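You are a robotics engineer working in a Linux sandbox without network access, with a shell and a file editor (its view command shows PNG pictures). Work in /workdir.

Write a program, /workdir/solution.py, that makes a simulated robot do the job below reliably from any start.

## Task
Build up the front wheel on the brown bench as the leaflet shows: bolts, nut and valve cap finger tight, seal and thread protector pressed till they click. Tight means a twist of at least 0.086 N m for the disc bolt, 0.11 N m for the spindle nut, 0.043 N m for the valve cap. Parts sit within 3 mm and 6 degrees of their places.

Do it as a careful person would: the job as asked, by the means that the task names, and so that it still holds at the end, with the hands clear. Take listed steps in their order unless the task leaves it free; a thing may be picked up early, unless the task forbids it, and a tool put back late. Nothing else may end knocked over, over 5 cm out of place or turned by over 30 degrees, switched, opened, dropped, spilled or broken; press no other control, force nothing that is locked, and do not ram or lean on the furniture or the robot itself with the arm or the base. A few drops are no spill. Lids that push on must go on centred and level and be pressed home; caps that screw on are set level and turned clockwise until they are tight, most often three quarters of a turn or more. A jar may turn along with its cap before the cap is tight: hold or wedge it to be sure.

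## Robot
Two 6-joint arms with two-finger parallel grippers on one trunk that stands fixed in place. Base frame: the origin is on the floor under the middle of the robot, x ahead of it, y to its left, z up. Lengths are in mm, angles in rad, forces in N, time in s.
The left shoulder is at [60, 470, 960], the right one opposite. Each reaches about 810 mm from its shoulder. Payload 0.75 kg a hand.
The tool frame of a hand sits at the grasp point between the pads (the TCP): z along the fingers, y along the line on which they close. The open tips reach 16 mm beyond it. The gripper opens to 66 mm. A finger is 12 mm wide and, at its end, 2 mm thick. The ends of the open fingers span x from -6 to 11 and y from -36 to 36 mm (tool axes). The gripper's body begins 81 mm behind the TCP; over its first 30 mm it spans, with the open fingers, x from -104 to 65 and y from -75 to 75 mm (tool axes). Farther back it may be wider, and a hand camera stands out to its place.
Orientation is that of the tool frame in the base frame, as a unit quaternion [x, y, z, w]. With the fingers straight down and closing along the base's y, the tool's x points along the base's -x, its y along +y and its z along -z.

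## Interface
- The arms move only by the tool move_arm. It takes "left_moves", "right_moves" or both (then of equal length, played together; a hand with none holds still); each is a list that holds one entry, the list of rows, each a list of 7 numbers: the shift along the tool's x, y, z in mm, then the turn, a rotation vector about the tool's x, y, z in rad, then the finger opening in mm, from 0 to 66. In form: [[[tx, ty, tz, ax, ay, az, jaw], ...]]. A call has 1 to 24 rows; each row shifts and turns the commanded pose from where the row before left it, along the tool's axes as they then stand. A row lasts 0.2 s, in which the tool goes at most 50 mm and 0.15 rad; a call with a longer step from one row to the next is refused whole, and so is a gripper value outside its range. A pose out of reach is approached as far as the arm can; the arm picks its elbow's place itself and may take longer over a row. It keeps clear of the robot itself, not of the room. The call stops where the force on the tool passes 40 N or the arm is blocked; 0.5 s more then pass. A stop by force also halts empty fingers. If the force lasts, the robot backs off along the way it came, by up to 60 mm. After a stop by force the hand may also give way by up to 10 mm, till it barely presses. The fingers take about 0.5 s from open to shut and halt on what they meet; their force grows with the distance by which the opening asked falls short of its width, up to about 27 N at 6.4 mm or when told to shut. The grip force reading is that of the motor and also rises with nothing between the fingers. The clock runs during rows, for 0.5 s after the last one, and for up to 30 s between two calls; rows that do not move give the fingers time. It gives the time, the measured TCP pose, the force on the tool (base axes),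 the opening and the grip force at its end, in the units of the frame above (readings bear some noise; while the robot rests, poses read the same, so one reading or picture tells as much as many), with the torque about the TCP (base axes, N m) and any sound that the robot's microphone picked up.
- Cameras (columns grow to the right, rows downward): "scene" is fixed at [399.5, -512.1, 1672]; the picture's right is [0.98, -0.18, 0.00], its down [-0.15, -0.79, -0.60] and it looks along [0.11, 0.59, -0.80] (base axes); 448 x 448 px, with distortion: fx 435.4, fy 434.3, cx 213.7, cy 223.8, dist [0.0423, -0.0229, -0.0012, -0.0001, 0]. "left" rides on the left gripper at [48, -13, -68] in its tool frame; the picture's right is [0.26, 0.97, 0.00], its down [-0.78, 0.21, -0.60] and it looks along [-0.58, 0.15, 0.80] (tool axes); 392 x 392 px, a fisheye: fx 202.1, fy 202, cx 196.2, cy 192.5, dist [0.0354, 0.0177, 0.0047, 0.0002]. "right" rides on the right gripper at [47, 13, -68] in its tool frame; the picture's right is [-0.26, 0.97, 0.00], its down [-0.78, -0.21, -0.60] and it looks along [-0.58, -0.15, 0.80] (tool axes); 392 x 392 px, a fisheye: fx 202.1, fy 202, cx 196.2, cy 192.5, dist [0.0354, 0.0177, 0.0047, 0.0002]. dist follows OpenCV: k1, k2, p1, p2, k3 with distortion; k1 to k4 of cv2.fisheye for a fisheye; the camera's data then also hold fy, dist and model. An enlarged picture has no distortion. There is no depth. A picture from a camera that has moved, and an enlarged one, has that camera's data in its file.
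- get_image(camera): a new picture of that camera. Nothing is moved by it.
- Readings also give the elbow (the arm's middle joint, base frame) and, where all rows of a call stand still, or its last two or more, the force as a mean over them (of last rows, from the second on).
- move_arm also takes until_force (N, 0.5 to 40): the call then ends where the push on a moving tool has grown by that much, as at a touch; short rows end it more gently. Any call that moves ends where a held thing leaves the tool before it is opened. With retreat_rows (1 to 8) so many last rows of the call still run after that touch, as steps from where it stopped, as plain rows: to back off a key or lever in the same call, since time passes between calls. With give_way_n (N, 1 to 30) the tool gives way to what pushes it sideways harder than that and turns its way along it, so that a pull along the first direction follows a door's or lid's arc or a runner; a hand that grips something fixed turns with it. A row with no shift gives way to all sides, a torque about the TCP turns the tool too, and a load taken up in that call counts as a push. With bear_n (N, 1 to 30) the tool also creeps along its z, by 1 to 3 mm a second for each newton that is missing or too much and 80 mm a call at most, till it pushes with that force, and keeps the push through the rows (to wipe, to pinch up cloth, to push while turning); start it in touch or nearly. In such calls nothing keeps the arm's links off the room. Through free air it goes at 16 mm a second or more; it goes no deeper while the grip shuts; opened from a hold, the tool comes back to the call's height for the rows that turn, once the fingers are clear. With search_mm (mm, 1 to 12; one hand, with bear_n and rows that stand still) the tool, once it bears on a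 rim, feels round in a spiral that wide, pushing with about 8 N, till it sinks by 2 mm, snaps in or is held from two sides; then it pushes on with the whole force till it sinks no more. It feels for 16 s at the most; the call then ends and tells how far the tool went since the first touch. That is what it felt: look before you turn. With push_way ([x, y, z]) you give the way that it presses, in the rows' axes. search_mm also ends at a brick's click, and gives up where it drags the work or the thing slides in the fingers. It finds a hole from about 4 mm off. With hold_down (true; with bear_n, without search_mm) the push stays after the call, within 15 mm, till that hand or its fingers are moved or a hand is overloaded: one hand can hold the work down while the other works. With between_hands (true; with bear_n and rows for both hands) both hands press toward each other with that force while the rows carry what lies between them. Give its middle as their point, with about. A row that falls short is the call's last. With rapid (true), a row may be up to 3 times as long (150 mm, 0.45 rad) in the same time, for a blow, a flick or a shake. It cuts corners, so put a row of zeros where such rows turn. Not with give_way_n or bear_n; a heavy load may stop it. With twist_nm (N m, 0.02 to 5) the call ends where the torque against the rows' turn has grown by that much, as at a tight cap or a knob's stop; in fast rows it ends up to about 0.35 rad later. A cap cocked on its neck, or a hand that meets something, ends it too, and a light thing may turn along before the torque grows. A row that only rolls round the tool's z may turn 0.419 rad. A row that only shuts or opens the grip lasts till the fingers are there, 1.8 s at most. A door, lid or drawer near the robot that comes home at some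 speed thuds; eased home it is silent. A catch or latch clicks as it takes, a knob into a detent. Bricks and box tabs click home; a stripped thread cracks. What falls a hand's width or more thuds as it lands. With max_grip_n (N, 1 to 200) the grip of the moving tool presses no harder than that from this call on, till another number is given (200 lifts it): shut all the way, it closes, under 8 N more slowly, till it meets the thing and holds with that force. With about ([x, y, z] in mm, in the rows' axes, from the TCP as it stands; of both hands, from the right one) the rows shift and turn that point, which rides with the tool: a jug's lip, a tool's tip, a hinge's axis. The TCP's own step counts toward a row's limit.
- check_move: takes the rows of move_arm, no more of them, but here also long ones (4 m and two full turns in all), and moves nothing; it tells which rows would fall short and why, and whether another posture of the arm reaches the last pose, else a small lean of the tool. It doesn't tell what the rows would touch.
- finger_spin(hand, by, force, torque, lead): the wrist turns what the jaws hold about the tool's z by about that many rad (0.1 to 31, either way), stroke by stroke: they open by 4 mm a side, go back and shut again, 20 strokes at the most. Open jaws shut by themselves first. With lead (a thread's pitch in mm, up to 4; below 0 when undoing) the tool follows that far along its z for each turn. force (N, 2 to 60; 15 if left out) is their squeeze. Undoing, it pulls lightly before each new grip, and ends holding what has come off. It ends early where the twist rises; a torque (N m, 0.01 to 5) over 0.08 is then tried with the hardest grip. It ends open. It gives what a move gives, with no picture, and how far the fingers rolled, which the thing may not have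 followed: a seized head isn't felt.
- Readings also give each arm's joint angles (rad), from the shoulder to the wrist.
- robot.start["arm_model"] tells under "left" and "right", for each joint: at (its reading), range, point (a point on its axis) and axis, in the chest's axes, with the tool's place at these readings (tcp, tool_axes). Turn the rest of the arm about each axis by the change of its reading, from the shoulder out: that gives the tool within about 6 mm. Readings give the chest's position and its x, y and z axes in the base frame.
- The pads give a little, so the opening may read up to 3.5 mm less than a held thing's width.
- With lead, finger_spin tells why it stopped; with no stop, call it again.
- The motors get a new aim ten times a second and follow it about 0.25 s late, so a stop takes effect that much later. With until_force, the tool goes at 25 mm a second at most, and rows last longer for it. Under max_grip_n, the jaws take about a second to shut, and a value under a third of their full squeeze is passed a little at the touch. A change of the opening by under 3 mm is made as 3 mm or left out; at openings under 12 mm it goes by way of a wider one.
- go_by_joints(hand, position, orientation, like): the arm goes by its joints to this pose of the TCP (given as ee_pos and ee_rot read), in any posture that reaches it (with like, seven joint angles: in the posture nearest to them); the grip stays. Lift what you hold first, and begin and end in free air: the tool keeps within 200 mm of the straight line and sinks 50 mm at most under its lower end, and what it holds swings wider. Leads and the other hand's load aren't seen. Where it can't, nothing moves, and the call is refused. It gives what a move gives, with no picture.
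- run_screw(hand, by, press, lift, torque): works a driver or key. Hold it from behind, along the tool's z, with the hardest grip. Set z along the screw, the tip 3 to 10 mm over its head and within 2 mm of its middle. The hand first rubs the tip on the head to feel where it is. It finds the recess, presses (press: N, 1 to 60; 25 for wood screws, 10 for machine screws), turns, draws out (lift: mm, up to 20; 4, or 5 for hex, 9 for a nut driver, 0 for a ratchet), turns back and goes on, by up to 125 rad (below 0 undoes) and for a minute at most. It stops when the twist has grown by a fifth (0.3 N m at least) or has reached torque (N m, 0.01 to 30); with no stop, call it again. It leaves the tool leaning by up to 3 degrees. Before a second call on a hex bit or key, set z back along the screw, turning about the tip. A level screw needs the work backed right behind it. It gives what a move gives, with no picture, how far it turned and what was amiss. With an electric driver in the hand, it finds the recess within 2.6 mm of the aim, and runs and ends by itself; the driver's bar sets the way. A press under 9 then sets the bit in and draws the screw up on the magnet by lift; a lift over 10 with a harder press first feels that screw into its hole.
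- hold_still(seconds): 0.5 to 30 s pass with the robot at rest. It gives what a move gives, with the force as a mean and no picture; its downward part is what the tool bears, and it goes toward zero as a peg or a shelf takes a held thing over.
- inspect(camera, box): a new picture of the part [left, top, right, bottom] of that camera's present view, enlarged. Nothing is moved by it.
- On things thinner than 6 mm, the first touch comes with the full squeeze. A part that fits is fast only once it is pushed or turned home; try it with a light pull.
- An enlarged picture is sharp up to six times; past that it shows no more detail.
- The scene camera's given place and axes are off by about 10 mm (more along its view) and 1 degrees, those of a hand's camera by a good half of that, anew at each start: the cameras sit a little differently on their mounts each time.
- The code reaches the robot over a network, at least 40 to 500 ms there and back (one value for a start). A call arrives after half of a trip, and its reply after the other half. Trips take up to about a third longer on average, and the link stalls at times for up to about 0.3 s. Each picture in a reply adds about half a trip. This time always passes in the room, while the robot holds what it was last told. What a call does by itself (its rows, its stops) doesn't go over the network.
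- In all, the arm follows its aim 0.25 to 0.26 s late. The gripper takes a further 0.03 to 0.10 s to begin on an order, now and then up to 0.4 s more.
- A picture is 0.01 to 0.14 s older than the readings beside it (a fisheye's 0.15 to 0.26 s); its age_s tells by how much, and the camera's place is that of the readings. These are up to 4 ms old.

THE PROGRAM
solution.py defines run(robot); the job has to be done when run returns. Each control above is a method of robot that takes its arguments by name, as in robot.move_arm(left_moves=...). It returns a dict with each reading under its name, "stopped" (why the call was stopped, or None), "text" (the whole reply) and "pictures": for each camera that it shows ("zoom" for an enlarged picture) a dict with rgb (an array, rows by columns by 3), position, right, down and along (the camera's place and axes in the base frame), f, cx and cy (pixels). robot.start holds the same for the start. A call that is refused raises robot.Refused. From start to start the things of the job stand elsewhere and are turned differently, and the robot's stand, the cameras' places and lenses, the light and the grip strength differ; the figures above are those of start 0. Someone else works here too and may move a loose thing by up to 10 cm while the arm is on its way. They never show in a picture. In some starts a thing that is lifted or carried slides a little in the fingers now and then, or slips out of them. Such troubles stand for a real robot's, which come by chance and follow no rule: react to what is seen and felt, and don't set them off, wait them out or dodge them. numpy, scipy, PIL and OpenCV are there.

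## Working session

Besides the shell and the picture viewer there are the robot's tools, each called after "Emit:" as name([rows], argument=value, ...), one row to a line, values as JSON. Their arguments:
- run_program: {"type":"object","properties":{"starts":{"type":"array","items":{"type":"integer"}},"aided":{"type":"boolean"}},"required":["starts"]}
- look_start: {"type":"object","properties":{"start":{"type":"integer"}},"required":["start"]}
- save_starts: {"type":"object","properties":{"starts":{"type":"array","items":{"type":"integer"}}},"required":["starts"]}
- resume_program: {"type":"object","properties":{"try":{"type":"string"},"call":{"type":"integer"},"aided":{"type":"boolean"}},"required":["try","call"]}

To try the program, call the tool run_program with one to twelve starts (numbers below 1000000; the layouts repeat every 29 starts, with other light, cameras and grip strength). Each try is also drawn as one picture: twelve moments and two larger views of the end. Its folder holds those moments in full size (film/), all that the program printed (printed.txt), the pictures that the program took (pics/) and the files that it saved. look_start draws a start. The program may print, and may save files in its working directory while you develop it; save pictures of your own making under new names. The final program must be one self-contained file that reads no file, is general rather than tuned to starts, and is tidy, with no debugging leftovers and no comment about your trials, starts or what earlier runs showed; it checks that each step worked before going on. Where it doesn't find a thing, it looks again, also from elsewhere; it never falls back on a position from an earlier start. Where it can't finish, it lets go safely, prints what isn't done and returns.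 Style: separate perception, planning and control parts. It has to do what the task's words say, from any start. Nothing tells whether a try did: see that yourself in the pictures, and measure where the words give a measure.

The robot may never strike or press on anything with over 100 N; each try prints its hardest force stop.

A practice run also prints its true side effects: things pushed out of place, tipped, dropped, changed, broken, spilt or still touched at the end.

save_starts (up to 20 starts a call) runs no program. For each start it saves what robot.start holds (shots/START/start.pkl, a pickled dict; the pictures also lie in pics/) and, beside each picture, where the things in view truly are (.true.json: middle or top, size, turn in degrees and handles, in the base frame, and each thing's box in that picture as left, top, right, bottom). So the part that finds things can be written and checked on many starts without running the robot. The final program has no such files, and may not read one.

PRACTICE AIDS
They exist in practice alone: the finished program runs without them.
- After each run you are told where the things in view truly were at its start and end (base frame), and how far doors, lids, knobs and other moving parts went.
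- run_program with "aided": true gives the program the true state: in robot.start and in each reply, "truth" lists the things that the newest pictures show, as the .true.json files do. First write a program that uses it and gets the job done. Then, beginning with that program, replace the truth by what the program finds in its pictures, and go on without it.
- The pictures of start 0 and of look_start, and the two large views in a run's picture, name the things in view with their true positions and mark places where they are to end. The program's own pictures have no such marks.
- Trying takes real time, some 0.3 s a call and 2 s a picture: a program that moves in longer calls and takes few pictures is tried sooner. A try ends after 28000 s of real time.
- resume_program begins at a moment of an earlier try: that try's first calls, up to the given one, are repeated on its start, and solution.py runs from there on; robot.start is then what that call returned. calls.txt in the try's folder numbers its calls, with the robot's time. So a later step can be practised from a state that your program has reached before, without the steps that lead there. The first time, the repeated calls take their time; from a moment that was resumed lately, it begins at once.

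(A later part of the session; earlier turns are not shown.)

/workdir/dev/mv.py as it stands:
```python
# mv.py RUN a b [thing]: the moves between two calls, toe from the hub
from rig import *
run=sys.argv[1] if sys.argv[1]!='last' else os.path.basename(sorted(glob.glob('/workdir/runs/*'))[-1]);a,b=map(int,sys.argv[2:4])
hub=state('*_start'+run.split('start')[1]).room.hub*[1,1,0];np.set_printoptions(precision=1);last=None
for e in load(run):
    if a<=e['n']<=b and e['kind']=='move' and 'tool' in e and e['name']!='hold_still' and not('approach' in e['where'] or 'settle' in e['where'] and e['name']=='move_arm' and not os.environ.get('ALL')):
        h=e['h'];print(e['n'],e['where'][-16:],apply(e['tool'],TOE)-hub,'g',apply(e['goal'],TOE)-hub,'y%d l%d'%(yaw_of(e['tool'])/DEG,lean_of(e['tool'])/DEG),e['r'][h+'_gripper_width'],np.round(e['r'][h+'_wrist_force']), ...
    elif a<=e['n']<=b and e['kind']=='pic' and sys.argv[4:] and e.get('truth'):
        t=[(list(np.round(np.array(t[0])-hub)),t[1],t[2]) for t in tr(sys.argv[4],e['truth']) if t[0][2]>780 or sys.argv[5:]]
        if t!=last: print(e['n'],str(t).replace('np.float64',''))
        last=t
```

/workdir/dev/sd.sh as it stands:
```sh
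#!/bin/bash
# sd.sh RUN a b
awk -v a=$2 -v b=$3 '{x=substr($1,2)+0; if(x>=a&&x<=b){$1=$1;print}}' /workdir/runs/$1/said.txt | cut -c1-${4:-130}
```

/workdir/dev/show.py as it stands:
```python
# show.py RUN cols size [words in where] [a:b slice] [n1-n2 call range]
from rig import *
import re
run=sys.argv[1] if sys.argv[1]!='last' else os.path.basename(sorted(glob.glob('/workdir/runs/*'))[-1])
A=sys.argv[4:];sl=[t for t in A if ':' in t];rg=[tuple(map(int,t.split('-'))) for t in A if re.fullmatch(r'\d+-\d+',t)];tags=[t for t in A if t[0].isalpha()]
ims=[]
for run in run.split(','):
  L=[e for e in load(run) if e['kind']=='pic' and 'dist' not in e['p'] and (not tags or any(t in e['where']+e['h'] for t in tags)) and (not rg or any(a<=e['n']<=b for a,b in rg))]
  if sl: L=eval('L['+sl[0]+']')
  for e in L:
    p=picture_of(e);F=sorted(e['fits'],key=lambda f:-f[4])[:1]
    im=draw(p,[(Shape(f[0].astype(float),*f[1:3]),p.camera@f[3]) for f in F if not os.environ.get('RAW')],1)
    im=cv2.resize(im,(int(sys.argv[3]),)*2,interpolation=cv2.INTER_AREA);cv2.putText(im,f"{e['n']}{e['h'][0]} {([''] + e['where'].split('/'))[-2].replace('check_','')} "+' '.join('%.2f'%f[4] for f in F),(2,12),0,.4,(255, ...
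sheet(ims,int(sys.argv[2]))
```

```bash
cd /workdir/dev; ./sd.sh 062_start40 955 1000 | cut -c1-130 | tail -16; python3 mv.py 062_start40 984 1001 | cut -c1-150; python3 show.py 062_start40 4 290 gauge 960-1270 0:4; ./sd.sh 062_start40 1140 1271 | grep "height\|stroke"
```

```text
[973 1316s] grip 35.60 [-0.84 -0.52 0.13]
[974 1318s] end 10.80 [-2.03 2.29 -1.08] -46.99 [-22.9 10. 5.1]
[976 1325s] grip 35.50 [ 0.17 -0.58 0.38]
[977 1327s] end 11.00 [-1.7 2.1 -0.63] -46.97 [-18. 8. 4.1]
[981 1332s] height disc bolt 855.56 [ 1.25 -0.12 854.48] 12.80 0.91 1.00 [(855.0, -168.0)]
[983 1339s] grip 37.10 [-0.82 -1.44 -2.69]
[984 1341s] end 11.20 [-3.43 3.66 -4.27] -47.08 [-25.4 12.7 5.3]
[988 1351s] grip 35.50 [ 0.84 -0.57 0.41]
[989 1353s] end 10.80 [-2.07 2.46 -1.22] -46.81 [-22.8 11.2 5.9]
[991 1361s] grip 35.60 [-0.16 -0.44 0.53]
[992 1363s] end 11.20 [-2.23 2.19 -1.32] -46.43 [-23.1 9.9 4.8]
[994 1371s] grip 36.00 [-0.17 -0.78 1.45]
[995 1373s] end 11.00 [-2.89 2.7 -0.67] -46.70 [-20.5 10. 5.6]
[997 1381s] grip 35.80 [ 0.39 -0.82 1.59]
[998 1383s] >> carry_out/fit_bolt/screw/turn stopped in row 7 (left hand): the torque grew by the amount asked; the commanded
[999 1383s] end 4.00 [15.16 22.2 3.65] -30.18 [ 0.3 -0.7 -1.6]
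984 _bolt/screw/turn [ 13.  -39.1 867.2] g [ 16.5 -42.8 871.5] y-47 l43 11.2 [-25.  13.   5.]  
985 _bolt/screw/turn [ 20.7 -31.9 872.6] g [ 19.6 -31.8 871.5] y1 l45 47.2 [-13.  10.   1.]  
987 crew/turn/settle [ 20.3 -32.1 871.7] g [ 19.6 -31.8 871.3] y1 l44 47.2 [-12.  11.   2.]  
988 /screw/turn/grip [ 20.4 -32.4 871.7] g [ 19.6 -31.8 871.3] y1 l44 35.5 [-6.  5.  3.]  
989 _bolt/screw/turn [ 14.4 -40.3 870.1] g [ 16.5 -42.8 871.3] y-46 l44 10.8 [-23.  11.   6.]  
990 _bolt/screw/turn [ 19.  -32.7 871.5] g [ 19.6 -31.8 871.3] y1 l44 46.8 [-12.  10.   3.]  
991 /screw/turn/grip [ 19.5 -32.2 871.7] g [ 19.6 -31.8 871.3] y1 l45 35.6 [-5.  4.  3.]  
992 _bolt/screw/turn [ 14.1 -40.7 869.8] g [ 16.5 -42.8 871.1] y-46 l44 11.2 [-23.  10.   5.]  
993 _bolt/screw/turn [ 19.1 -32.2 871.9] g [ 19.6 -31.8 871.1] y0 l45 47.0 [-12.  10.   3.]  
994 /screw/turn/grip [ 19.5 -32.6 872.4] g [ 19.6 -31.8 871.1] y0 l45 36.0 [-13.  11.   2.]  
995 _bolt/screw/turn [ 13.5 -40.1 870.3] g [ 16.5 -42.8 871. ] y-46 l44 11.0 [-20.  10.   6.]  
996 _bolt/screw/turn [ 19.6 -31.7 871.4] g [ 19.6 -31.8 871. ] y0 l44 47.0 [-11.  10.   3.]  
997 /screw/turn/grip [ 20.1 -32.6 872.4] g [ 19.6 -31.8 871. ] y1 l45 35.8 [-3.  4.  2.]  
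998 _bolt/screw/turn [ 31.6 -21.2 874.3] g [ 16.5 -42.8 870.8] y-30 l45 4.1 [15. -4. -0.] stopped in row 7 (left hand): the torque grew by t 
999 /screw/turn/rest [ 31.6 -21.1 874.4] g [ 31.6 -21.2 874.3] y-30 l45 4.0 [ 0. -1. -2.]  
1000 _bolt/screw/turn [ 24.9 -20.2 871.8] g [ 19.6 -31.8 870.8] y2 l45 47.0 [-11.  11.   1.]  
[1168 1570s] stroke 45.00 1.27 -46.73 [-28.61 27.37 -3.49]
[1173 1580s] height disc bolt 854.67 [ 2.02 0.27 853.15] 8.34 0.94 1.00 [(854.0, -50.0)]
[1207 1668s] height disc bolt 855.12 [ 0.51 0.21 854.61] 16.72 0.87 1.00 [(854.0, -53.0)]
[1237 1753s] height disc bolt 854.78 [ 1.67 0.26 853.43] 3.03 0.92 1.00 [(854.0, -54.0)]
[1269 1840s] height disc bolt 854.77 [ 1.62 0.48 853.47] 5.29 0.94 1.00 [(854.0, -54.0)]
```

View /tmp/m.png

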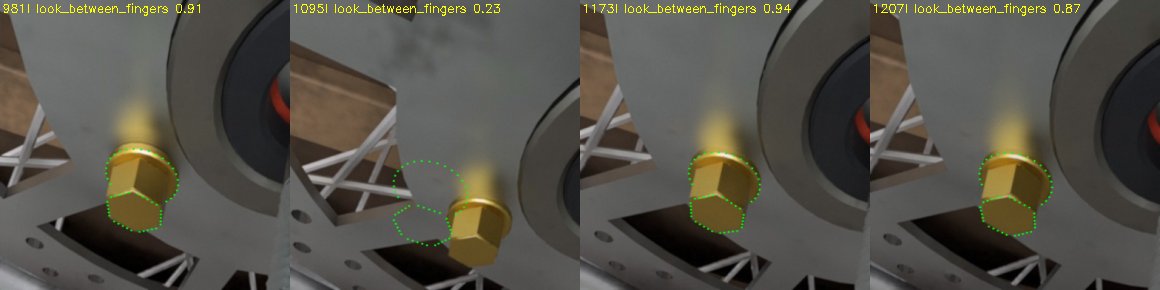

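```bash
cd /workdir; wc -l src/*.py; cat src/a_geometry.py src/b_parts.py src/c_wshapes.py
```

```text
   159 src/a_geometry.py
    21 src/b_parts.py
   313 src/c_vision.py
   148 src/c_wshapes.py
   123 src/d_calib.py
   311 src/e_sight.py
   570 src/f_plan.py
   224 src/g_arm.py
   186 src/h_handling.py
   284 src/i_shop.py
   414 src/j_steps.py
    51 src/k_main.py
  2804 total
"""Builds up the front wheel on the bench as its leaflet shows."""
from contextlib import suppress
from dataclasses import dataclass, field, replace
from functools import lru_cache, partial
from itertools import product, takewhile

import cv2
import numpy as np
from scipy.spatial.transform import Rotation

# =====================================================================================
# Geometry (mm, rad; poses are 4 x 4 matrices)
# =====================================================================================

DEG = np.pi / 180
SIXTHS = np.arange(6) * 60 * DEG
UP = np.array([0.0, 0.0, 1.0])


def rot_x(a):
    c, s = np.cos(a), np.sin(a)
    return np.array([[1, 0, 0], [0, c, -s], [0, s, c]])


def rot_y(a):
    c, s = np.cos(a), np.sin(a)
    return np.array([[c, 0, s], [0, 1, 0], [-s, 0, c]])


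def rot_z(a):
    c, s = np.cos(a), np.sin(a)
    return np.array([[c, -s, 0], [s, c, 0], [0, 0, 1]])


def from_rotvec(v):
    return cv2.Rodrigues(np.array(v, float))[0]


def to_rotvec(rot):
    return Rotation.from_matrix(rot).as_rotvec()


def pose(rot=np.eye(3), at=(0, 0, 0)):
    out = np.eye(4)
    out[:3, :3], out[:3, 3] = rot, at
    return out


def inverse(frame):
    return pose(frame[:3, :3].T, -frame[:3, :3].T @ frame[:3, 3])


def apply(frame, points):
    return np.asarray(points, float) @ frame[:3, :3].T + frame[:3, 3]


def shifted(frame, by):
    return pose(frame[:3, :3], frame[:3, 3] + by)


def turned(frame, rot, about):
    return pose(rot @ frame[:3, :3], about + rot @ (frame[:3, 3] - about))


def nudged(frame, twist):
    """The frame after a small shift and turn along its own axes."""
    return frame @ pose(from_rotvec(twist[3:]), twist[:3])


def twist_between(a, b):
    step = inverse(a) @ b
    return np.r_[step[:3, 3], to_rotvec(step[:3, :3])]


def adjoint(frame):
    """Carries a twist from the frame's own axes into those of its parent."""
    rot, out = frame[:3, :3], np.zeros((6, 6))
    out[:3, :3] = out[3:, 3:] = rot
    out[:3, 3:] = np.cross(frame[:3, 3], rot.T).T
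    return out


def length(v):
    return np.linalg.norm(v, axis=-1)


def unit(v):
    return v / (length(v)[..., None] + 1e-12)


def heading(v):
    return np.arctan2(v[1], v[0])


def level(angle):
    """Level unit vectors with these headings."""
    return np.stack([np.cos(angle), np.sin(angle), np.zeros_like(angle, float)], -1)


def wrap(angle, period=2 * np.pi):
    return (angle + period / 2) % period - period / 2


def tilt_of(frame):
    return np.arccos(np.clip(frame[2, 2], -1, 1))


def tool_axes(yaw, lean=0.0):
    """Fingers down, closing level, their tips leaning toward the heading yaw."""
    return rot_z(yaw) @ rot_y(np.pi - lean)


class Linkage:
    """Kinematics of one arm: waist, shoulder, elbow and a ball wrist."""
    UPPER = np.array([59.55, 0.0, 300.0])
    FOREARM = 300.0
    HAND = 199.8
    CRANK = np.arctan2(UPPER[0], UPPER[2])

    def __init__(self, shoulder):
        self.shoulder = np.array(shoulder, float)

    def frames(self, q):
        """The tool's pose, and a point on each joint's axis with that axis."""
        waist = rot_z(q[0])
        upper = waist @ rot_y(q[1])
        fore = upper @ rot_y(q[2] - np.pi / 2)
        rolled = fore @ rot_x(q[3])
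        bent = rolled @ rot_y(q[4])
        elbow = self.shoulder + upper @ self.UPPER
        wrist = elbow + fore[:, 0] * self.FOREARM
        tool = pose(bent @ rot_x(q[5]) @ rot_y(np.pi / 2), wrist + bent[:, 0] * self.HAND)
        points = np.array([self.shoulder, self.shoulder, elbow, wrist, wrist, wrist])
        axes = np.array([UP, upper[:, 1], fore[:, 1], fore[:, 0], rolled[:, 1], bent[:, 0]])
        return tool, points, axes

    def tool(self, q):
        return self.frames(q)[0]

    def jacobian(self, q, at):
        _, points, axes = self.frames(q)
        return np.vstack([np.cross(axes, at - points).T, axes.T])

    def wrist(self, tool):
        """The wrist's place as seen from the shoulder."""
        return tool[:3, 3] - tool[:3, 2] * self.HAND - self.shoulder

    def joints(self, tool):
        a, b, w = length(self.UPPER), self.FOREARM, self.wrist(tool)
        bend = np.arccos(np.clip((w @ w - a * a - b * b) / (2 * a * b), -1, 1))
        waist = heading(w)
        lift = (np.arctan2(length(w[:2]), w[2]) - self.CRANK
                - np.arctan2(b * np.sin(bend), a + b * np.cos(bend)))
        fore = rot_z(waist) @ rot_y(lift + bend + self.CRANK - np.pi / 2)
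        m = fore.T @ tool[:3, :3] @ rot_y(-np.pi / 2)
        return np.array([waist, lift, bend + self.CRANK, np.arctan2(m[1, 0], -m[2, 0]),
                         np.arccos(np.clip(m[0, 0], -1, 1)), np.arctan2(m[0, 1], m[0, 2])])


# =====================================================================================
# The workplace and the kit (heights over the floor; all else is measured from the spindle)
# =====================================================================================

BENCH, BEARING_TOP, FLANGE, SPIGOT, SPINDLE_TOP = 740.0, 862.0, 865.0, 869.0, 910.0
BOLT_HOLES = np.array([(28, -28, 0), (28, 28, 0), (-28, -28, 0), (-28, 28, 0)], float)
VALVE = np.array([-171.4, -15.0, 877.2 - FLANGE])
DISC_THICKNESS = 3.5
DISC_TOP = FLANGE + DISC_THICKNESS

# Points of the hand, in the tool's frame.
TIP = np.array([3.0, 0.0, 16.2])      # between the middles of the fingertips
TOE = np.array([10.7, 0.0, 17.3])     # between those of their corners that a lean brings lowest
HEEL = np.array([-4.0, 0.0, 17.3])    # the same for a backward lean
PAD = np.array([4.4, 0.0, 11.0])      # where the axis of a held part passes
LENS = np.array([48.0, 0.0, -70.0])   # about where the camera is
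SHOULDERS = {"left": (60, 470, 960), "right": (60, -470, 960)}
CAMERA_MOUNTS = {"left": pose(from_rotvec([-0.5434, -0.4183, 1.2642]), [48.3, -12.4, -70.2]),
                 "right": pose(from_rotvec([-0.4478, -0.5824, 1.7592]), [48.0, 12.6, -67.5])}


def disc_shape():
    """The disc's upper face, without its bolt holes."""
    shape = ring(28.65, 0, count=48) + ring(109.85, 0, count=48)
    for spoke in np.arange(8) * 45 * DEG:
        shape += arc(54.9, spoke + 10 * DEG, spoke + 35 * DEG)
        shape += arc(82.5, spoke + 8 * DEG, spoke + 37 * DEG)
        for side in (-5.95, 5.95):
            shape += line(rot_z(spoke) @ [57, side, 0], rot_z(spoke) @ [80, side, 0], 4)
    return shape


def fingers_shape(opening):
    """The outline of the fingertips as the camera sees it, in the tool's frame."""
    corners = np.array([[7.83, 0.22, 16.47], [-1.89, 0.02, 16.1], [7.9, 1.75, 16.45],
                        [-12.41, 2.87, -13.8], [13.08, 12.26, -8.8]]) + [0, opening / 2, 0]
    return sum((line(*corners[ends] * [1, side, 1]) for side in (-1, 1)
                for ends in ([0, 1], [2, 4], [1, 3])), Shape())


DISC_SHAPE = sum((ring(4.2, 0, hole, 12) for hole in BOLT_HOLES), disc_shape())
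HUB_SHAPE = sum((ring(3.55, 0, hole, 14) for hole in BOLT_HOLES),
                ring(50, 0, count=80) + ring(5, 45, count=24) + wall(6, 8, 44) + solid(6, -20, 8)
                + solid(28.5, 0, 4))
SPINDLE_SHAPE = ring(5, 45, count=24) + wall(6, 8, 44)


@dataclass(frozen=True, eq=False)
class Kind:
    """A small part. Its frame is in the middle of its underside, with any flats facing along y."""
    name: str
    shape: Shape
    width: float
    height: float
    toe: float              # height at which the fingers end when they hold it
    flats: bool = False
    squeeze: float = 0.0    # the opening that is asked for to hold it
    underside: Shape = field(default_factory=Shape)     # what shows only once it is lifted


TUBE = Kind("distance tube", ring(9.5, 60) + ring(6.8, 60) + wall(9.35, 0, 60) + ring(9.4, 0),
            19, 60, 46)
BEARING = Kind("ball bearing", ring(6.1, 12) + ring(9.5, 12) + ring(15.5, 12) + ring(17.8, 12),
               37, 12, 4, underside=ring(18.5, 0.7) + wall(18.5, 0.7, 11.5))
SEAL = Kind("dust seal", ring(17.4, 7.8) + ring(11.7, 7.8) + ring(18.3, 7.2) + ring(18.3, 1)
            + solid(18.3, 1, 7.2), 36.6, 7.8, 1.3, squeeze=29)
BOLT = Kind("disc bolt", hexagon(12, 24) + ring(8.3, 15.3) + solid(6.5, 15.3, 24),
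            12, 24, 16.5, flats=True,
            underside=wall(4, 1, 14) + ring(8.3, 14) + solid(8.3, 14, 15.3))
COLLAR = Kind("short collar", ring(10.1, 21.5) + ring(6.4, 21.5) + wall(10.5, 0, 21.5)
              + ring(10.5, 0), 21, 21.5, 10)
WASHER = Kind("washer", ring(13, 2.5) + ring(6.4, 2.5), 26, 2.5, -4)
NUT = Kind("spindle nut", hexagon(19, 10) + ring(6.2, 10), 19, 10, 1.8, flats=True,
           underside=hexagon(19, 0.2) + hexagon_ridges(19, 0, 10) + solid(9.4, 0.2, 10))
CAP = Kind("valve cap", ring(4, 15.2) + wall(6, 0, 13.2) + ring(6, 0), 12, 15.2, 4)
PROTECTOR = Kind("thread protector", ring(6, 16) + wall(9.6, 0, 12.9) + ring(9.6, 0), 19.2, 16, 4)
STEM = Kind("valve", ring(3, 15) + wall(3.8, 0, 14.2), 7.6, 15, 0)

# How high the underside of each part is once it's home.
SEATS = {TUBE: 790, BEARING: 850, SEAL: 862, BOLT: 854.5, COLLAR: 862, WASHER: 884, NUT: 886.7,
         CAP: 868.8, PROTECTOR: 900}


@dataclass(frozen=True)
class Thread:
    catch: float            # height of the part's underside where the thread takes it
    pitch: float
    toe: float              # height on the part at which the fingers end when they turn it
    pinch: float            # opening asked: the fingers slip at two to three times the twist needed


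THREADS = {BOLT: Thread(862, 1.25, 15.8, 4), NUT: Thread(894, 1.25, 2.8, 15),
           CAP: Thread(871, 0.8, 4.5, 7)}


@dataclass(frozen=True)
class Signs:
    """What gives a kind of part away on the bench."""
    rings: tuple            # radii of the edges round its top
    patch: float            # radius at which its top has the tint
    hue: float = None       # from 0 for red through yellow to green; None for grey
    count: int = 1
    rest: float = 0.0       # how high over the bench its holder keeps it


KIT = {TUBE: Signs((6.8, 9.3), 8), BEARING: Signs((9.5, 15.5, 18), 12.5, 16 * DEG),
       SEAL: Signs((11.4, 18.2), 15), BOLT: Signs((6.3,), 3, 75 * DEG, count=4, rest=6),
       COLLAR: Signs((6.4, 10.1), 8.2), WASHER: Signs((6.4, 13), 10, rest=14),
       NUT: Signs((6.2, 10), 7.8), CAP: Signs((6,), 2, 150 * DEG),
       PROTECTOR: Signs((9.6,), 4, 3 * DEG)}
DROPPED_KIT = {**KIT, WASHER: replace(KIT[WASHER], rest=0)}
DISC_REST = BENCH + 19.75       # the disc's upper face as it lies on its rest


@dataclass(frozen=True)
class Lying:
    """How a kind of part lies on its side."""
    shape: Shape
    middle: float           # its height over the bench
    girth: float
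    tilt: float = 90 * DEG
    reversible: bool = False

    @property
    def leans(self):
        """The leans, reckoned from its axis, of the grips with which it can be stood up."""
        return self.tilt - np.array([37, 40, 43]) * DEG


LYING = {TUBE: Lying(sleeve(9.5, 6.8, 60), 9.5, 19, reversible=True),
         COLLAR: Lying(sleeve(10.5, 6.4, 21.5), 10.5, 21, reversible=True),
         BOLT: Lying(BOLT.shape + BOLT.underside + ring(3, 0) + hexagon_ridges(12, 15.3, 24),
                     8.8, 16.6, 103 * DEG),
         CAP: Lying(CAP.shape + ring(4, 0), 6, 12),
         PROTECTOR: Lying(PROTECTOR.shape + ring(6, 0), 9.6, 19.2)}


def lying_pose(kind, middle, turn):
    """The pose of a part that lies on the bench with its top toward this heading."""
    axes = rot_z(turn) @ rot_y(LYING[kind].tilt) @ rot_z(kind.flats * 30 * DEG)
    middle = [middle[0], middle[1], BENCH + LYING[kind].middle]
    return pose(axes, middle - kind.height / 2 * axes[:, 2])


@dataclass(eq=False)
class Part:
    """One of the things of a kind, with its pose as last seen."""
    kind: Kind
    pose: np.ndarray
    landmark: object = None
    stand: object = None    # what it is set in or on, if not the bench

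    @property
    def place(self):
        return self.pose[:3, 3]

    @property
    def middle(self):
        return apply(self.pose, self.kind.height / 2 * UP)

    @property
    def top(self):
        return apply(self.pose, self.kind.height * UP)

    @property
    def lying(self):
        return self.pose[2, 2] < 0.5
```

```bash
cd /workdir; cat src/j_steps.py
```

```text
# =====================================================================================
# Control: the steps of the leaflet
# =====================================================================================

class Fitter:
    """Sets parts on the wheel with the left hand and presses them home."""

    def __init__(self, shop):
        self.shop, self.room, self.hand = shop, shop.room, shop.left
        self.arm, self.eye, self.planner = shop.left.arm, shop.left.eye, shop.left.planner
        self.errors = {}        # by how much each threaded part is seen too high

    def on_spindle(self, z):
        return self.room.hub + (z - FLANGE) * UP

    def bring(self, kind, angle=0.0):
        """Fetches a part for the spindle; gives the turn that the hand can make there."""
        self.shop.watch_wheel()
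        return self.fetch(kind, self.planner.strokes(
            self.room.hub, (FLANGE, SPINDLE_TOP + kind.toe + 15), kind.width + 9, angle))

    def fetch(self, kind, strokes):
        if not strokes:
            raise Trouble(f"the place of the {kind.name} is out of reach")
        self.shop.fetch(kind, [stroke.lean for stroke in strokes[:4]
                               if stroke.merit > strokes[0].merit - 0.1])
        say("fetched", kind.name, self.hand.lean / DEG)
        return min(strokes, key=lambda stroke: abs(stroke.lean - self.hand.lean))

    def feel_face(self, tool):
        """How much higher than in this pose the held part meets the face beside its hole."""
        arm, beside = self.arm, shifted(tool, -9 * level(yaw_of(tool)))
        arm.move(shifted(beside, 4 * UP))
        arm.approach(shifted(beside, -4 * UP))
        error = (arm.at(self.hand.foot) - apply(tool, self.hand.foot))[2]
        arm.follow([shifted(beside, 3 * UP), shifted(beside, 7 * UP), shifted(tool, 7 * UP)])
        say("face", error)
        return np.clip(error, -3, 3)

    def enter(self, mouth, yaw, depth):
        """Feels round for the pin, or the hole, that has its mouth there, and starts the part."""
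        arm, hand = self.arm, self.hand

        def sunk():
            return mouth[2] + error - arm.at(hand.foot)[2]

        for count in range(16):
            if count % 4 == 0:
                hand.see_hold()
                error = self.feel_face(hand.tool_for(mouth, yaw)) if hand.part.kind is BOLT else 0
                tool = hand.tool_for(mouth + error * UP, yaw)
                arm.settle(shifted(tool, 4 * UP), hand.foot, side=0.7, height=1.2)
            offset = -0.75 * np.sqrt(count) * level(yaw + 2.4 * (count - 1))
            arm.approach(shifted(tool, offset - 3 * UP))
            say("try", offset, arm.at(hand.foot) - mouth, sunk())
            if sunk() > 1.2:
                arm.shift((3 - depth) * UP, step=2)
                if sunk() < depth / 2:
                    arm.follow([shifted(arm.goal, by) for by in (*1.5 * level(SIXTHS), 0 * UP)])
                hand.see_hold()
                say("in", arm.at(hand.foot) - mouth, sunk())
                if sunk() > depth / 2:
                    return
            arm.move(shifted(tool, offset + 5 * UP), step=4)
        raise Trouble(f"the {hand.part.kind.name} doesn't go in its place")

    def start(self, name, stroke, mouth, depth=8.0):
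        """Sets the held part on the wheel. If it slips out there, it may drop into its place."""
        hand, part = self.hand, self.hand.part
        hover = max(14, SPINDLE_TOP - 6 - mouth[2] - part.kind.toe)
        self.arm.travel(hand.tool_for(mouth + hover * UP, stroke.entry))
        hand.check_grip()
        try:
            self.enter(mouth, stroke.entry, depth)
        except Lost:
            self.shop.mount(name, part, stroke, mouth)
            hand.let_go(SPINDLE_TOP + 10)
            self.see_height(part, mouth[2] - SEATS[part.kind])
            raise Trouble(f"the {part.kind.name} slipped from the fingers") from None
        self.shop.mount(name, part, stroke, mouth - depth * UP)

    def lower(self, z):
        """Slides the held part down till its underside is at this height."""
        part = self.hand.part
        part.pose[2, 3] = z
        self.arm.move(self.hand.tool_for(part.place, yaw_of(self.arm.goal)), step=4)

    def twist(self, point, yaw, lean, force, offset=0.0):
        """Turns the hand to this heading while its point, kept on the spindle's axis, bears down."""
        arm, start = self.arm, yaw_of(self.arm.goal)
        place = self.on_spindle(arm.at(point)[2]) + offset
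        tool = hand_pose(place, start, lean, point)
        return arm.follow([tool] * 3 + poses_round(tool, place, wrap(yaw - start)),
                          push=-force * UP, point=point)

    def tamp(self, stroke, opening, top, done):
        """Bears down with a fingertip on each side of the spindle, harder and harder."""
        arm, force, offset = self.arm, 12, np.zeros(3)
        arm.grip(opening)
        for _ in range(12):
            arm.settle(hand_pose(self.on_spindle(top + 6), stroke.middle, stroke.lean), side=1,
                       height=2)
            arm.shift(-7 * UP, step=3)
            for yaw in (stroke.first, stroke.last, stroke.middle):
                stopped = self.twist(TOE, yaw, stroke.lean, force, offset)
                miss = arm.at(TOE) - self.on_spindle(top)
                offset[:2] = np.clip(offset[:2] - 0.5 * miss[:2], -4, 4)
                say("tamp", force, miss, top + miss[2], arm.force)
                if stopped or done(top + miss[2]) or length(miss[:2]) > 3.5:
                    break
            arm.relax()
            force, top = min(force + 3 * (miss[2] > -1.5), 28), top + miss[2]
            if done(top) and (self.clicked() or miss[2] > -0.7):
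                break
        arm.rise(max(top, SPINDLE_TOP) + 10)

    def see_height(self, part, above):
        """Looks, from other sides if need be, for a part that is at most so far over its seat."""
        seat = SEATS[part.kind]
        self.arm.jaw = self.arm.OPEN
        for _, tool in self.planner.views(part.place * [1, 1, 0] + 885 * UP, 160)[:12:3]:
            self.arm.travel(tool)
            if self.eye.check_height(part, seat - 2, seat + above):
                return part.place[2] - seat
        raise Lost(part, "to be seen in its place")

    def check_seat(self, part):
        if self.see_height(part, 6) > 2.5:
            raise Trouble(f"the {part.kind.name} stands proud of its seat")

    def slip_on(self, kind):
        """Carries a loose part down the spindle, as far as the fingers can follow it."""
        if kind not in self.shop.mounted:
            self.start(kind, self.bring(kind), self.on_spindle(SPINDLE_TOP))
            self.lower(max(SEATS[kind] + 1, SPIGOT + 4 - kind.toe))
            self.hand.let_go(SPINDLE_TOP)
        with suppress(Lost if kind is TUBE else ()):    # deep in the hub it may be out of sight
            self.check_seat(self.shop.mounted[kind][0])

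    def start_bearing(self):
        """Works the tight bearing down the spindle by twisting it to and fro."""
        arm, hand, stroke, force = self.arm, self.hand, self.bring(BEARING, 50 * DEG), 8
        self.start(BEARING, stroke, self.on_spindle(SPINDLE_TOP))
        self.lower(884)
        for count in range(24):
            before = arm.at(TOE)[2]
            self.twist(hand.foot, (stroke.first, stroke.last)[count % 2], stroke.lean, force)
            say("twist", force, arm.at(hand.foot) - self.on_spindle(0), arm.force, arm.width)
            force += 1.5 * (before - arm.at(TOE)[2] < 1.5)
            if arm.at(TOE)[2] < SPIGOT + 1 or force > 19 or not hand.holds():
                break
        arm.relax()
        hand.let_go(SPINDLE_TOP)

    def fit_bearing(self):
        if BEARING not in self.shop.mounted:
            self.start_bearing()
        part, stroke = self.shop.mounted[BEARING]
        self.see_height(part, 40)
        self.tamp(stroke, 16, part.top[2], lambda top: top < BEARING_TOP + 1.2)
        self.check_seat(part)

    def fit_seal(self):
        arm, hand = self.arm, self.hand
        if SEAL not in self.shop.mounted:
            stroke = self.bring(SEAL, 20 * DEG)
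            arm.sounds.clear()
            self.start(SEAL, stroke, self.on_spindle(SPINDLE_TOP))
            arm.settle(hand.tool_for(self.on_spindle(SPIGOT + 5), stroke.entry), hand.foot)
            self.lower(SPIGOT - 1)
            hand.let_go(SPINDLE_TOP)
        self.click_home(*self.shop.mounted[SEAL], opening=26)

    def fit_protector(self):
        arm, hand = self.arm, self.hand
        if PROTECTOR not in self.shop.mounted:
            stroke = self.bring(PROTECTOR, 20 * DEG)
            arm.sounds.clear()
            self.start(PROTECTOR, stroke, self.on_spindle(SPINDLE_TOP), 5)
            for force in takewhile(lambda _: not self.clicked() and hand.holds(), (6, 10, 14, 18)):
                self.twist(hand.foot, stroke.entry, stroke.lean, force)
                say("push", force, arm.at(hand.foot) - self.on_spindle(0), arm.force, arm.width)
            arm.relax()
            hand.let_go(SPINDLE_TOP + 12)
        self.click_home(*self.shop.mounted[PROTECTOR], opening=3)

    def clicked(self):
        return any(word in sound for sound in self.arm.sounds for word in ("snap", "click"))

    def click_home(self, part, stroke, opening):
        if not self.clicked():
            with suppress(Lost):    # while it's loose it may lie askew
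                self.see_height(part, 14)
            self.tamp(stroke, opening, part.top[2], lambda _: self.clicked())
        if not self.clicked():
            raise Trouble(f"the {part.kind.name} doesn't click home")
        self.check_seat(part)

    def turn(self, part, stroke):
        """Makes one clockwise stroke and swings back; tells whether the fingers had the part."""
        arm, kind, thread = self.arm, part.kind, THREADS[part.kind]
        swing, spread = stroke.tools(part.place, part.place[2] + thread.toe), stroke.spread(stroke.first)
        if not arm.is_at(swing[0], PAD, 1.6, 1.2):
            arm.settle(swing[0], PAD, side=1.6, height=1.2)
        opening = arm.jaw
        if not -4.5 < arm.grip(thread.pinch + spread) - kind.width - spread < 5.5:
            say("missed", arm.width, arm.at(PAD) - apply(swing[0], PAD))
            arm.grip(opening)
            return False
        say("grip", arm.width, arm.at(PAD) - apply(swing[0], PAD))
        arm.jaw = thread.pinch
        stopped = arm.follow(swing[1:], **({} if stroke.brace is None else {"twist_nm": 2}))
        say("  end", arm.width, arm.at(PAD) - apply(swing[-1], PAD), yaw_of(arm.tool) / DEG, arm.force)
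        back = [tool for tool in swing[::-1] if wrap(yaw_of(tool) - yaw_of(arm.goal)) > 0.02]
        arm.follow(back or swing[:1], opening=opening)
        return not stopped or "left the tool" in stopped    # the fingers slide off a tight part

    def gauge(self, part, stroke):
        """The height of a threaded part, seen the same way every time, or None."""
        seen, z, thread = Part(part.kind, part.pose), part.place[2], THREADS[part.kind]
        toe = thread.catch + thread.toe + 2 + 60 * max(0, stroke.lean - 20 * DEG)
        self.arm.move(stroke.tools(part.place, toe)[0])
        return seen.place[2] if self.eye.check_height(seen, z - 4, z + 5) else None

    def screw(self, part, stroke):
        """Turns a part down to its seat, and on till the fingers have long been slipping on it."""
        arm, kind, seat, thread = self.arm, part.kind, SEATS[part.kind], THREADS[part.kind]
        feed, heights, misses = thread.pitch * (stroke.first - stroke.last) / (2 * np.pi), [], 0
        say("stroke", stroke.lean / DEG, stroke.first / DEG, stroke.last / DEG, stroke.brace)
        arm.jaw = 1.15 * kind.width + 8 + stroke.spread(stroke.first)
        arm.travel(stroke.tools(part.place, SPINDLE_TOP + 5)[0])
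        while len(heights) < 16 and misses < 4:
            height = self.gauge(part, stroke)
            if height is None:
                misses += 2
            else:
                heights.append(height)
                error = self.errors.setdefault(part, np.clip(height - thread.catch, -2, 2))
                part.pose[2, 3] = np.clip(height - error / 2, seat, thread.catch)
                if is_tight(heights, thread.pitch) and height - error < seat + 1.6:
                    return arm.rise(SPINDLE_TOP + 10)
            strokes = np.ceil(thread.pitch / feed - 0.1)
            while strokes and misses < 4:
                if self.turn(part, stroke):
                    strokes, misses = strokes - 1, max(0, misses - 0.2)
                    part.pose[2, 3] = max(seat, part.place[2] - feed)
                else:
                    misses += 1
        if not heights:
            raise Lost(part, "to be seen in its place")
        raise Trouble(f"the {kind.name} doesn't come tight")

    def start_thread(self, name, stroke, mouth, depth):
        self.start(name, stroke, mouth, depth)
        self.lower(THREADS[self.hand.part.kind].catch - 1)
        self.hand.let_go(SPINDLE_TOP - 5)

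    def fit_bolt(self, number):
        if number not in self.shop.mounted:
            self.shop.watch_wheel()
            mouth = apply(self.room.wheel, BOLT_HOLES[number] + DISC_THICKNESS * UP)
            self.start_thread(number, self.fetch(BOLT, self.planner.bolt_strokes(mouth)), mouth, 10)
        self.screw(*self.shop.mounted[number])

    def fit_nut(self):
        if NUT not in self.shop.mounted:
            self.start_thread(NUT, self.bring(NUT, 120 * DEG), self.on_spindle(SPINDLE_TOP), 6)
        self.screw(*self.shop.mounted[NUT])

    def find_valve(self):
        self.shop.watch_wheel()
        stem = Part(STEM, pose(at=apply(self.room.wheel, VALVE) - STEM.height * UP))
        for _, tool in self.planner.views(stem.top, 150)[:12:3]:
            self.arm.travel(tool)
            if self.eye.check_part(stem, 6):
                say("valve", stem.top - apply(self.room.wheel, VALVE))
                return stem.top
        raise Trouble("the valve isn't to be seen")

    def fit_cap(self):
        if CAP not in self.shop.mounted:
            mouth = self.find_valve()
            stroke = self.fetch(CAP, self.planner.strokes(mouth, (870, 900), 22, 150 * DEG))
            self.start_thread(CAP, stroke, mouth, 5)
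        self.screw(*self.shop.mounted[CAP])


def is_tight(heights, pitch):
    """Whether a part, measured after each turn's worth of strokes, has stopped sinking."""
    near_end = np.flatnonzero(np.array(heights) < np.mean(heights[-2:]) + 0.5 * pitch)[0]
    rate = (heights[0] - heights[near_end]) / near_end if near_end else pitch / 2
    return (len(heights) - 1 - near_end) * rate > 1.3 * pitch


class DiscStep:
    """Carries the brake disc to the hub and works it into its seat."""
    WEIGHT = 6.0

    def __init__(self, shop):
        self.shop, self.room = shop, shop.room
        self.arm, self.eye, self.planner = shop.left.arm, shop.left.eye, shop.left.planner
        self.tried = []         # the places where it has been gripped

    def fit(self):
        if not self.tried or self.see_on_hub() is None:
            disc = self.shop.seek_disc() if self.tried else self.shop.disc
            self.shop.watch_wheel()
            self.bring(disc)
        seat = inverse(self.room.wheel) @ self.seat()
        self.shop.hub_shape = disc_shape().moved(seat) + solid(13, 0, 50)

    def see_on_hub(self):
        self.arm.jaw = self.arm.OPEN
        for _, tool in self.planner.views(self.room.hub, 190)[:9:3]:
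            self.arm.travel(tool)
            disc = self.eye.find_disc_on_hub(self.room.wheel)
            if disc is not None:
                return disc
        return None

    def check_grip(self):
        if self.arm.width < 18:
            raise Trouble("the brake disc isn't in the fingers")

    def bring(self, disc):
        arm = self.arm
        plan = plan_disc(self.planner, disc, rest_points(self.shop.disc), self.tried)
        self.tried.append(apply(disc, plan[0][:3, 3]) if plan else disc[:3, 3])
        if plan is None:
            raise Trouble("no way to carry the brake disc")
        grip, release = plan
        say("plan", plan_disc.note)
        disc = self.take(disc, grip)
        if arm.shift(disc_lift(self.room, disc), step=5):
            self.check_grip()
            self.let_go(disc @ grip)
            raise Trouble("something holds the brake disc down")
        try:
            self.set_down(release)
        except Trouble:
            self.check_grip()
            arm.rise(SPINDLE_TOP + 20)
            self.set_down(disc @ grip)
            raise

    def take(self, disc, grip):
        """Grips the disc by its inner ring; gives its pose as seen from close by."""
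        arm = self.arm
        arm.jaw = 33
        arm.travel(nudged(disc @ grip, [0, 0, -45, 0, 0, 0]))
        disc = self.eye.check_disc([disc @ pose(rot_z(a * DEG)) for a in (0, -3, 3, -6, 6)], 15)
        if disc is None:
            raise Trouble("the brake disc isn't where it was")
        arm.settle(nudged(disc @ grip, [0, 0, -24, 0, 0, 0]), DISC_PAD, side=1.5, height=2)
        arm.settle(disc @ grip, DISC_PAD, side=1, height=1)
        arm.grip(0)
        self.check_grip()
        arm.load = apply(inverse(arm.tool) @ disc, post_points((0, 0), 110, -15, 0, 2))
        arm.weight = self.WEIGHT
        self.room.posts.pop("disc", None)
        return disc

    def set_down(self, tool):
        arm = self.arm
        self.check_grip()
        arm.travel(shifted(tool, 55 * UP), step=20)
        self.check_grip()
        say("over", arm.width, arm.at(DISC_PAD) - apply(arm.goal, DISC_PAD), self.eye.look(arm.at(), 100) and "")
        arm.settle(shifted(tool, 48 * UP), DISC_PAD, side=2.2, height=3)
        arm.settle(shifted(tool, 6 * UP), DISC_PAD, side=2, height=2)
        self.let_go(tool)

    def let_go(self, tool):
        arm = self.arm
        arm.move(tool, step=2)
        arm.weight /= 2
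        arm.move(tool)
        say("down", arm.width, arm.at(DISC_PAD) - apply(tool, DISC_PAD))
        arm.load, arm.weight = (), 0.0
        arm.grip(31)
        arm.move(nudged(tool, [0, 0, -25, 0, 0, 0]), step=5)
        arm.rise(SPINDLE_TOP + 10)

    def seat(self):
        """Pulls the disc by a spoke onto the spigot and its holes over the hub's; gives its pose."""
        arm, grip = self.arm, spoke_grip(self.planner)
        for attempt in range(10):
            seat, disc = self.room.wheel @ pose(at=DISC_THICKNESS * UP), self.see_on_hub()
            if disc is None:
                raise Trouble("the brake disc isn't on the hub")
            miss = twist_between(seat, disc)
            say("disc", miss / [1, 1, 1, DEG, DEG, DEG])
            centred = length(miss[:3]) < 2.2 and tilt_of(disc) < 0.8 * DEG
            if centred and length(miss[:2]) + 40 * abs(miss[5]) < 0.8 + 0.1 * attempt:
                return disc
            arm.jaw = 24
            arm.travel(shifted(disc @ grip, 40 * UP))
            arm.settle(shifted(disc @ grip, 17 * UP), side=1.2, height=2)
            arm.settle(disc @ grip, side=1, height=2)
            if arm.grip(0) > 8:
                goal = seat @ inverse(disc) @ arm.tool
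                goal = shifted(goal, (arm.tool - goal)[2, 3] * UP)
                arm.load, arm.weight = [inverse(grip)[:3, 3]], self.WEIGHT / 2
                if centred:
                    arm.drag(goal, TOE, 4, near=0.3)
                else:
                    arm.drag(goal, arm.load[0], 14, near=0.3)
                arm.load, arm.weight = (), 0.0
                arm.relax()
            arm.grip(24)
            arm.rise(DISC_TOP + 12)
        raise Trouble("the brake disc doesn't sit in its seat")
```

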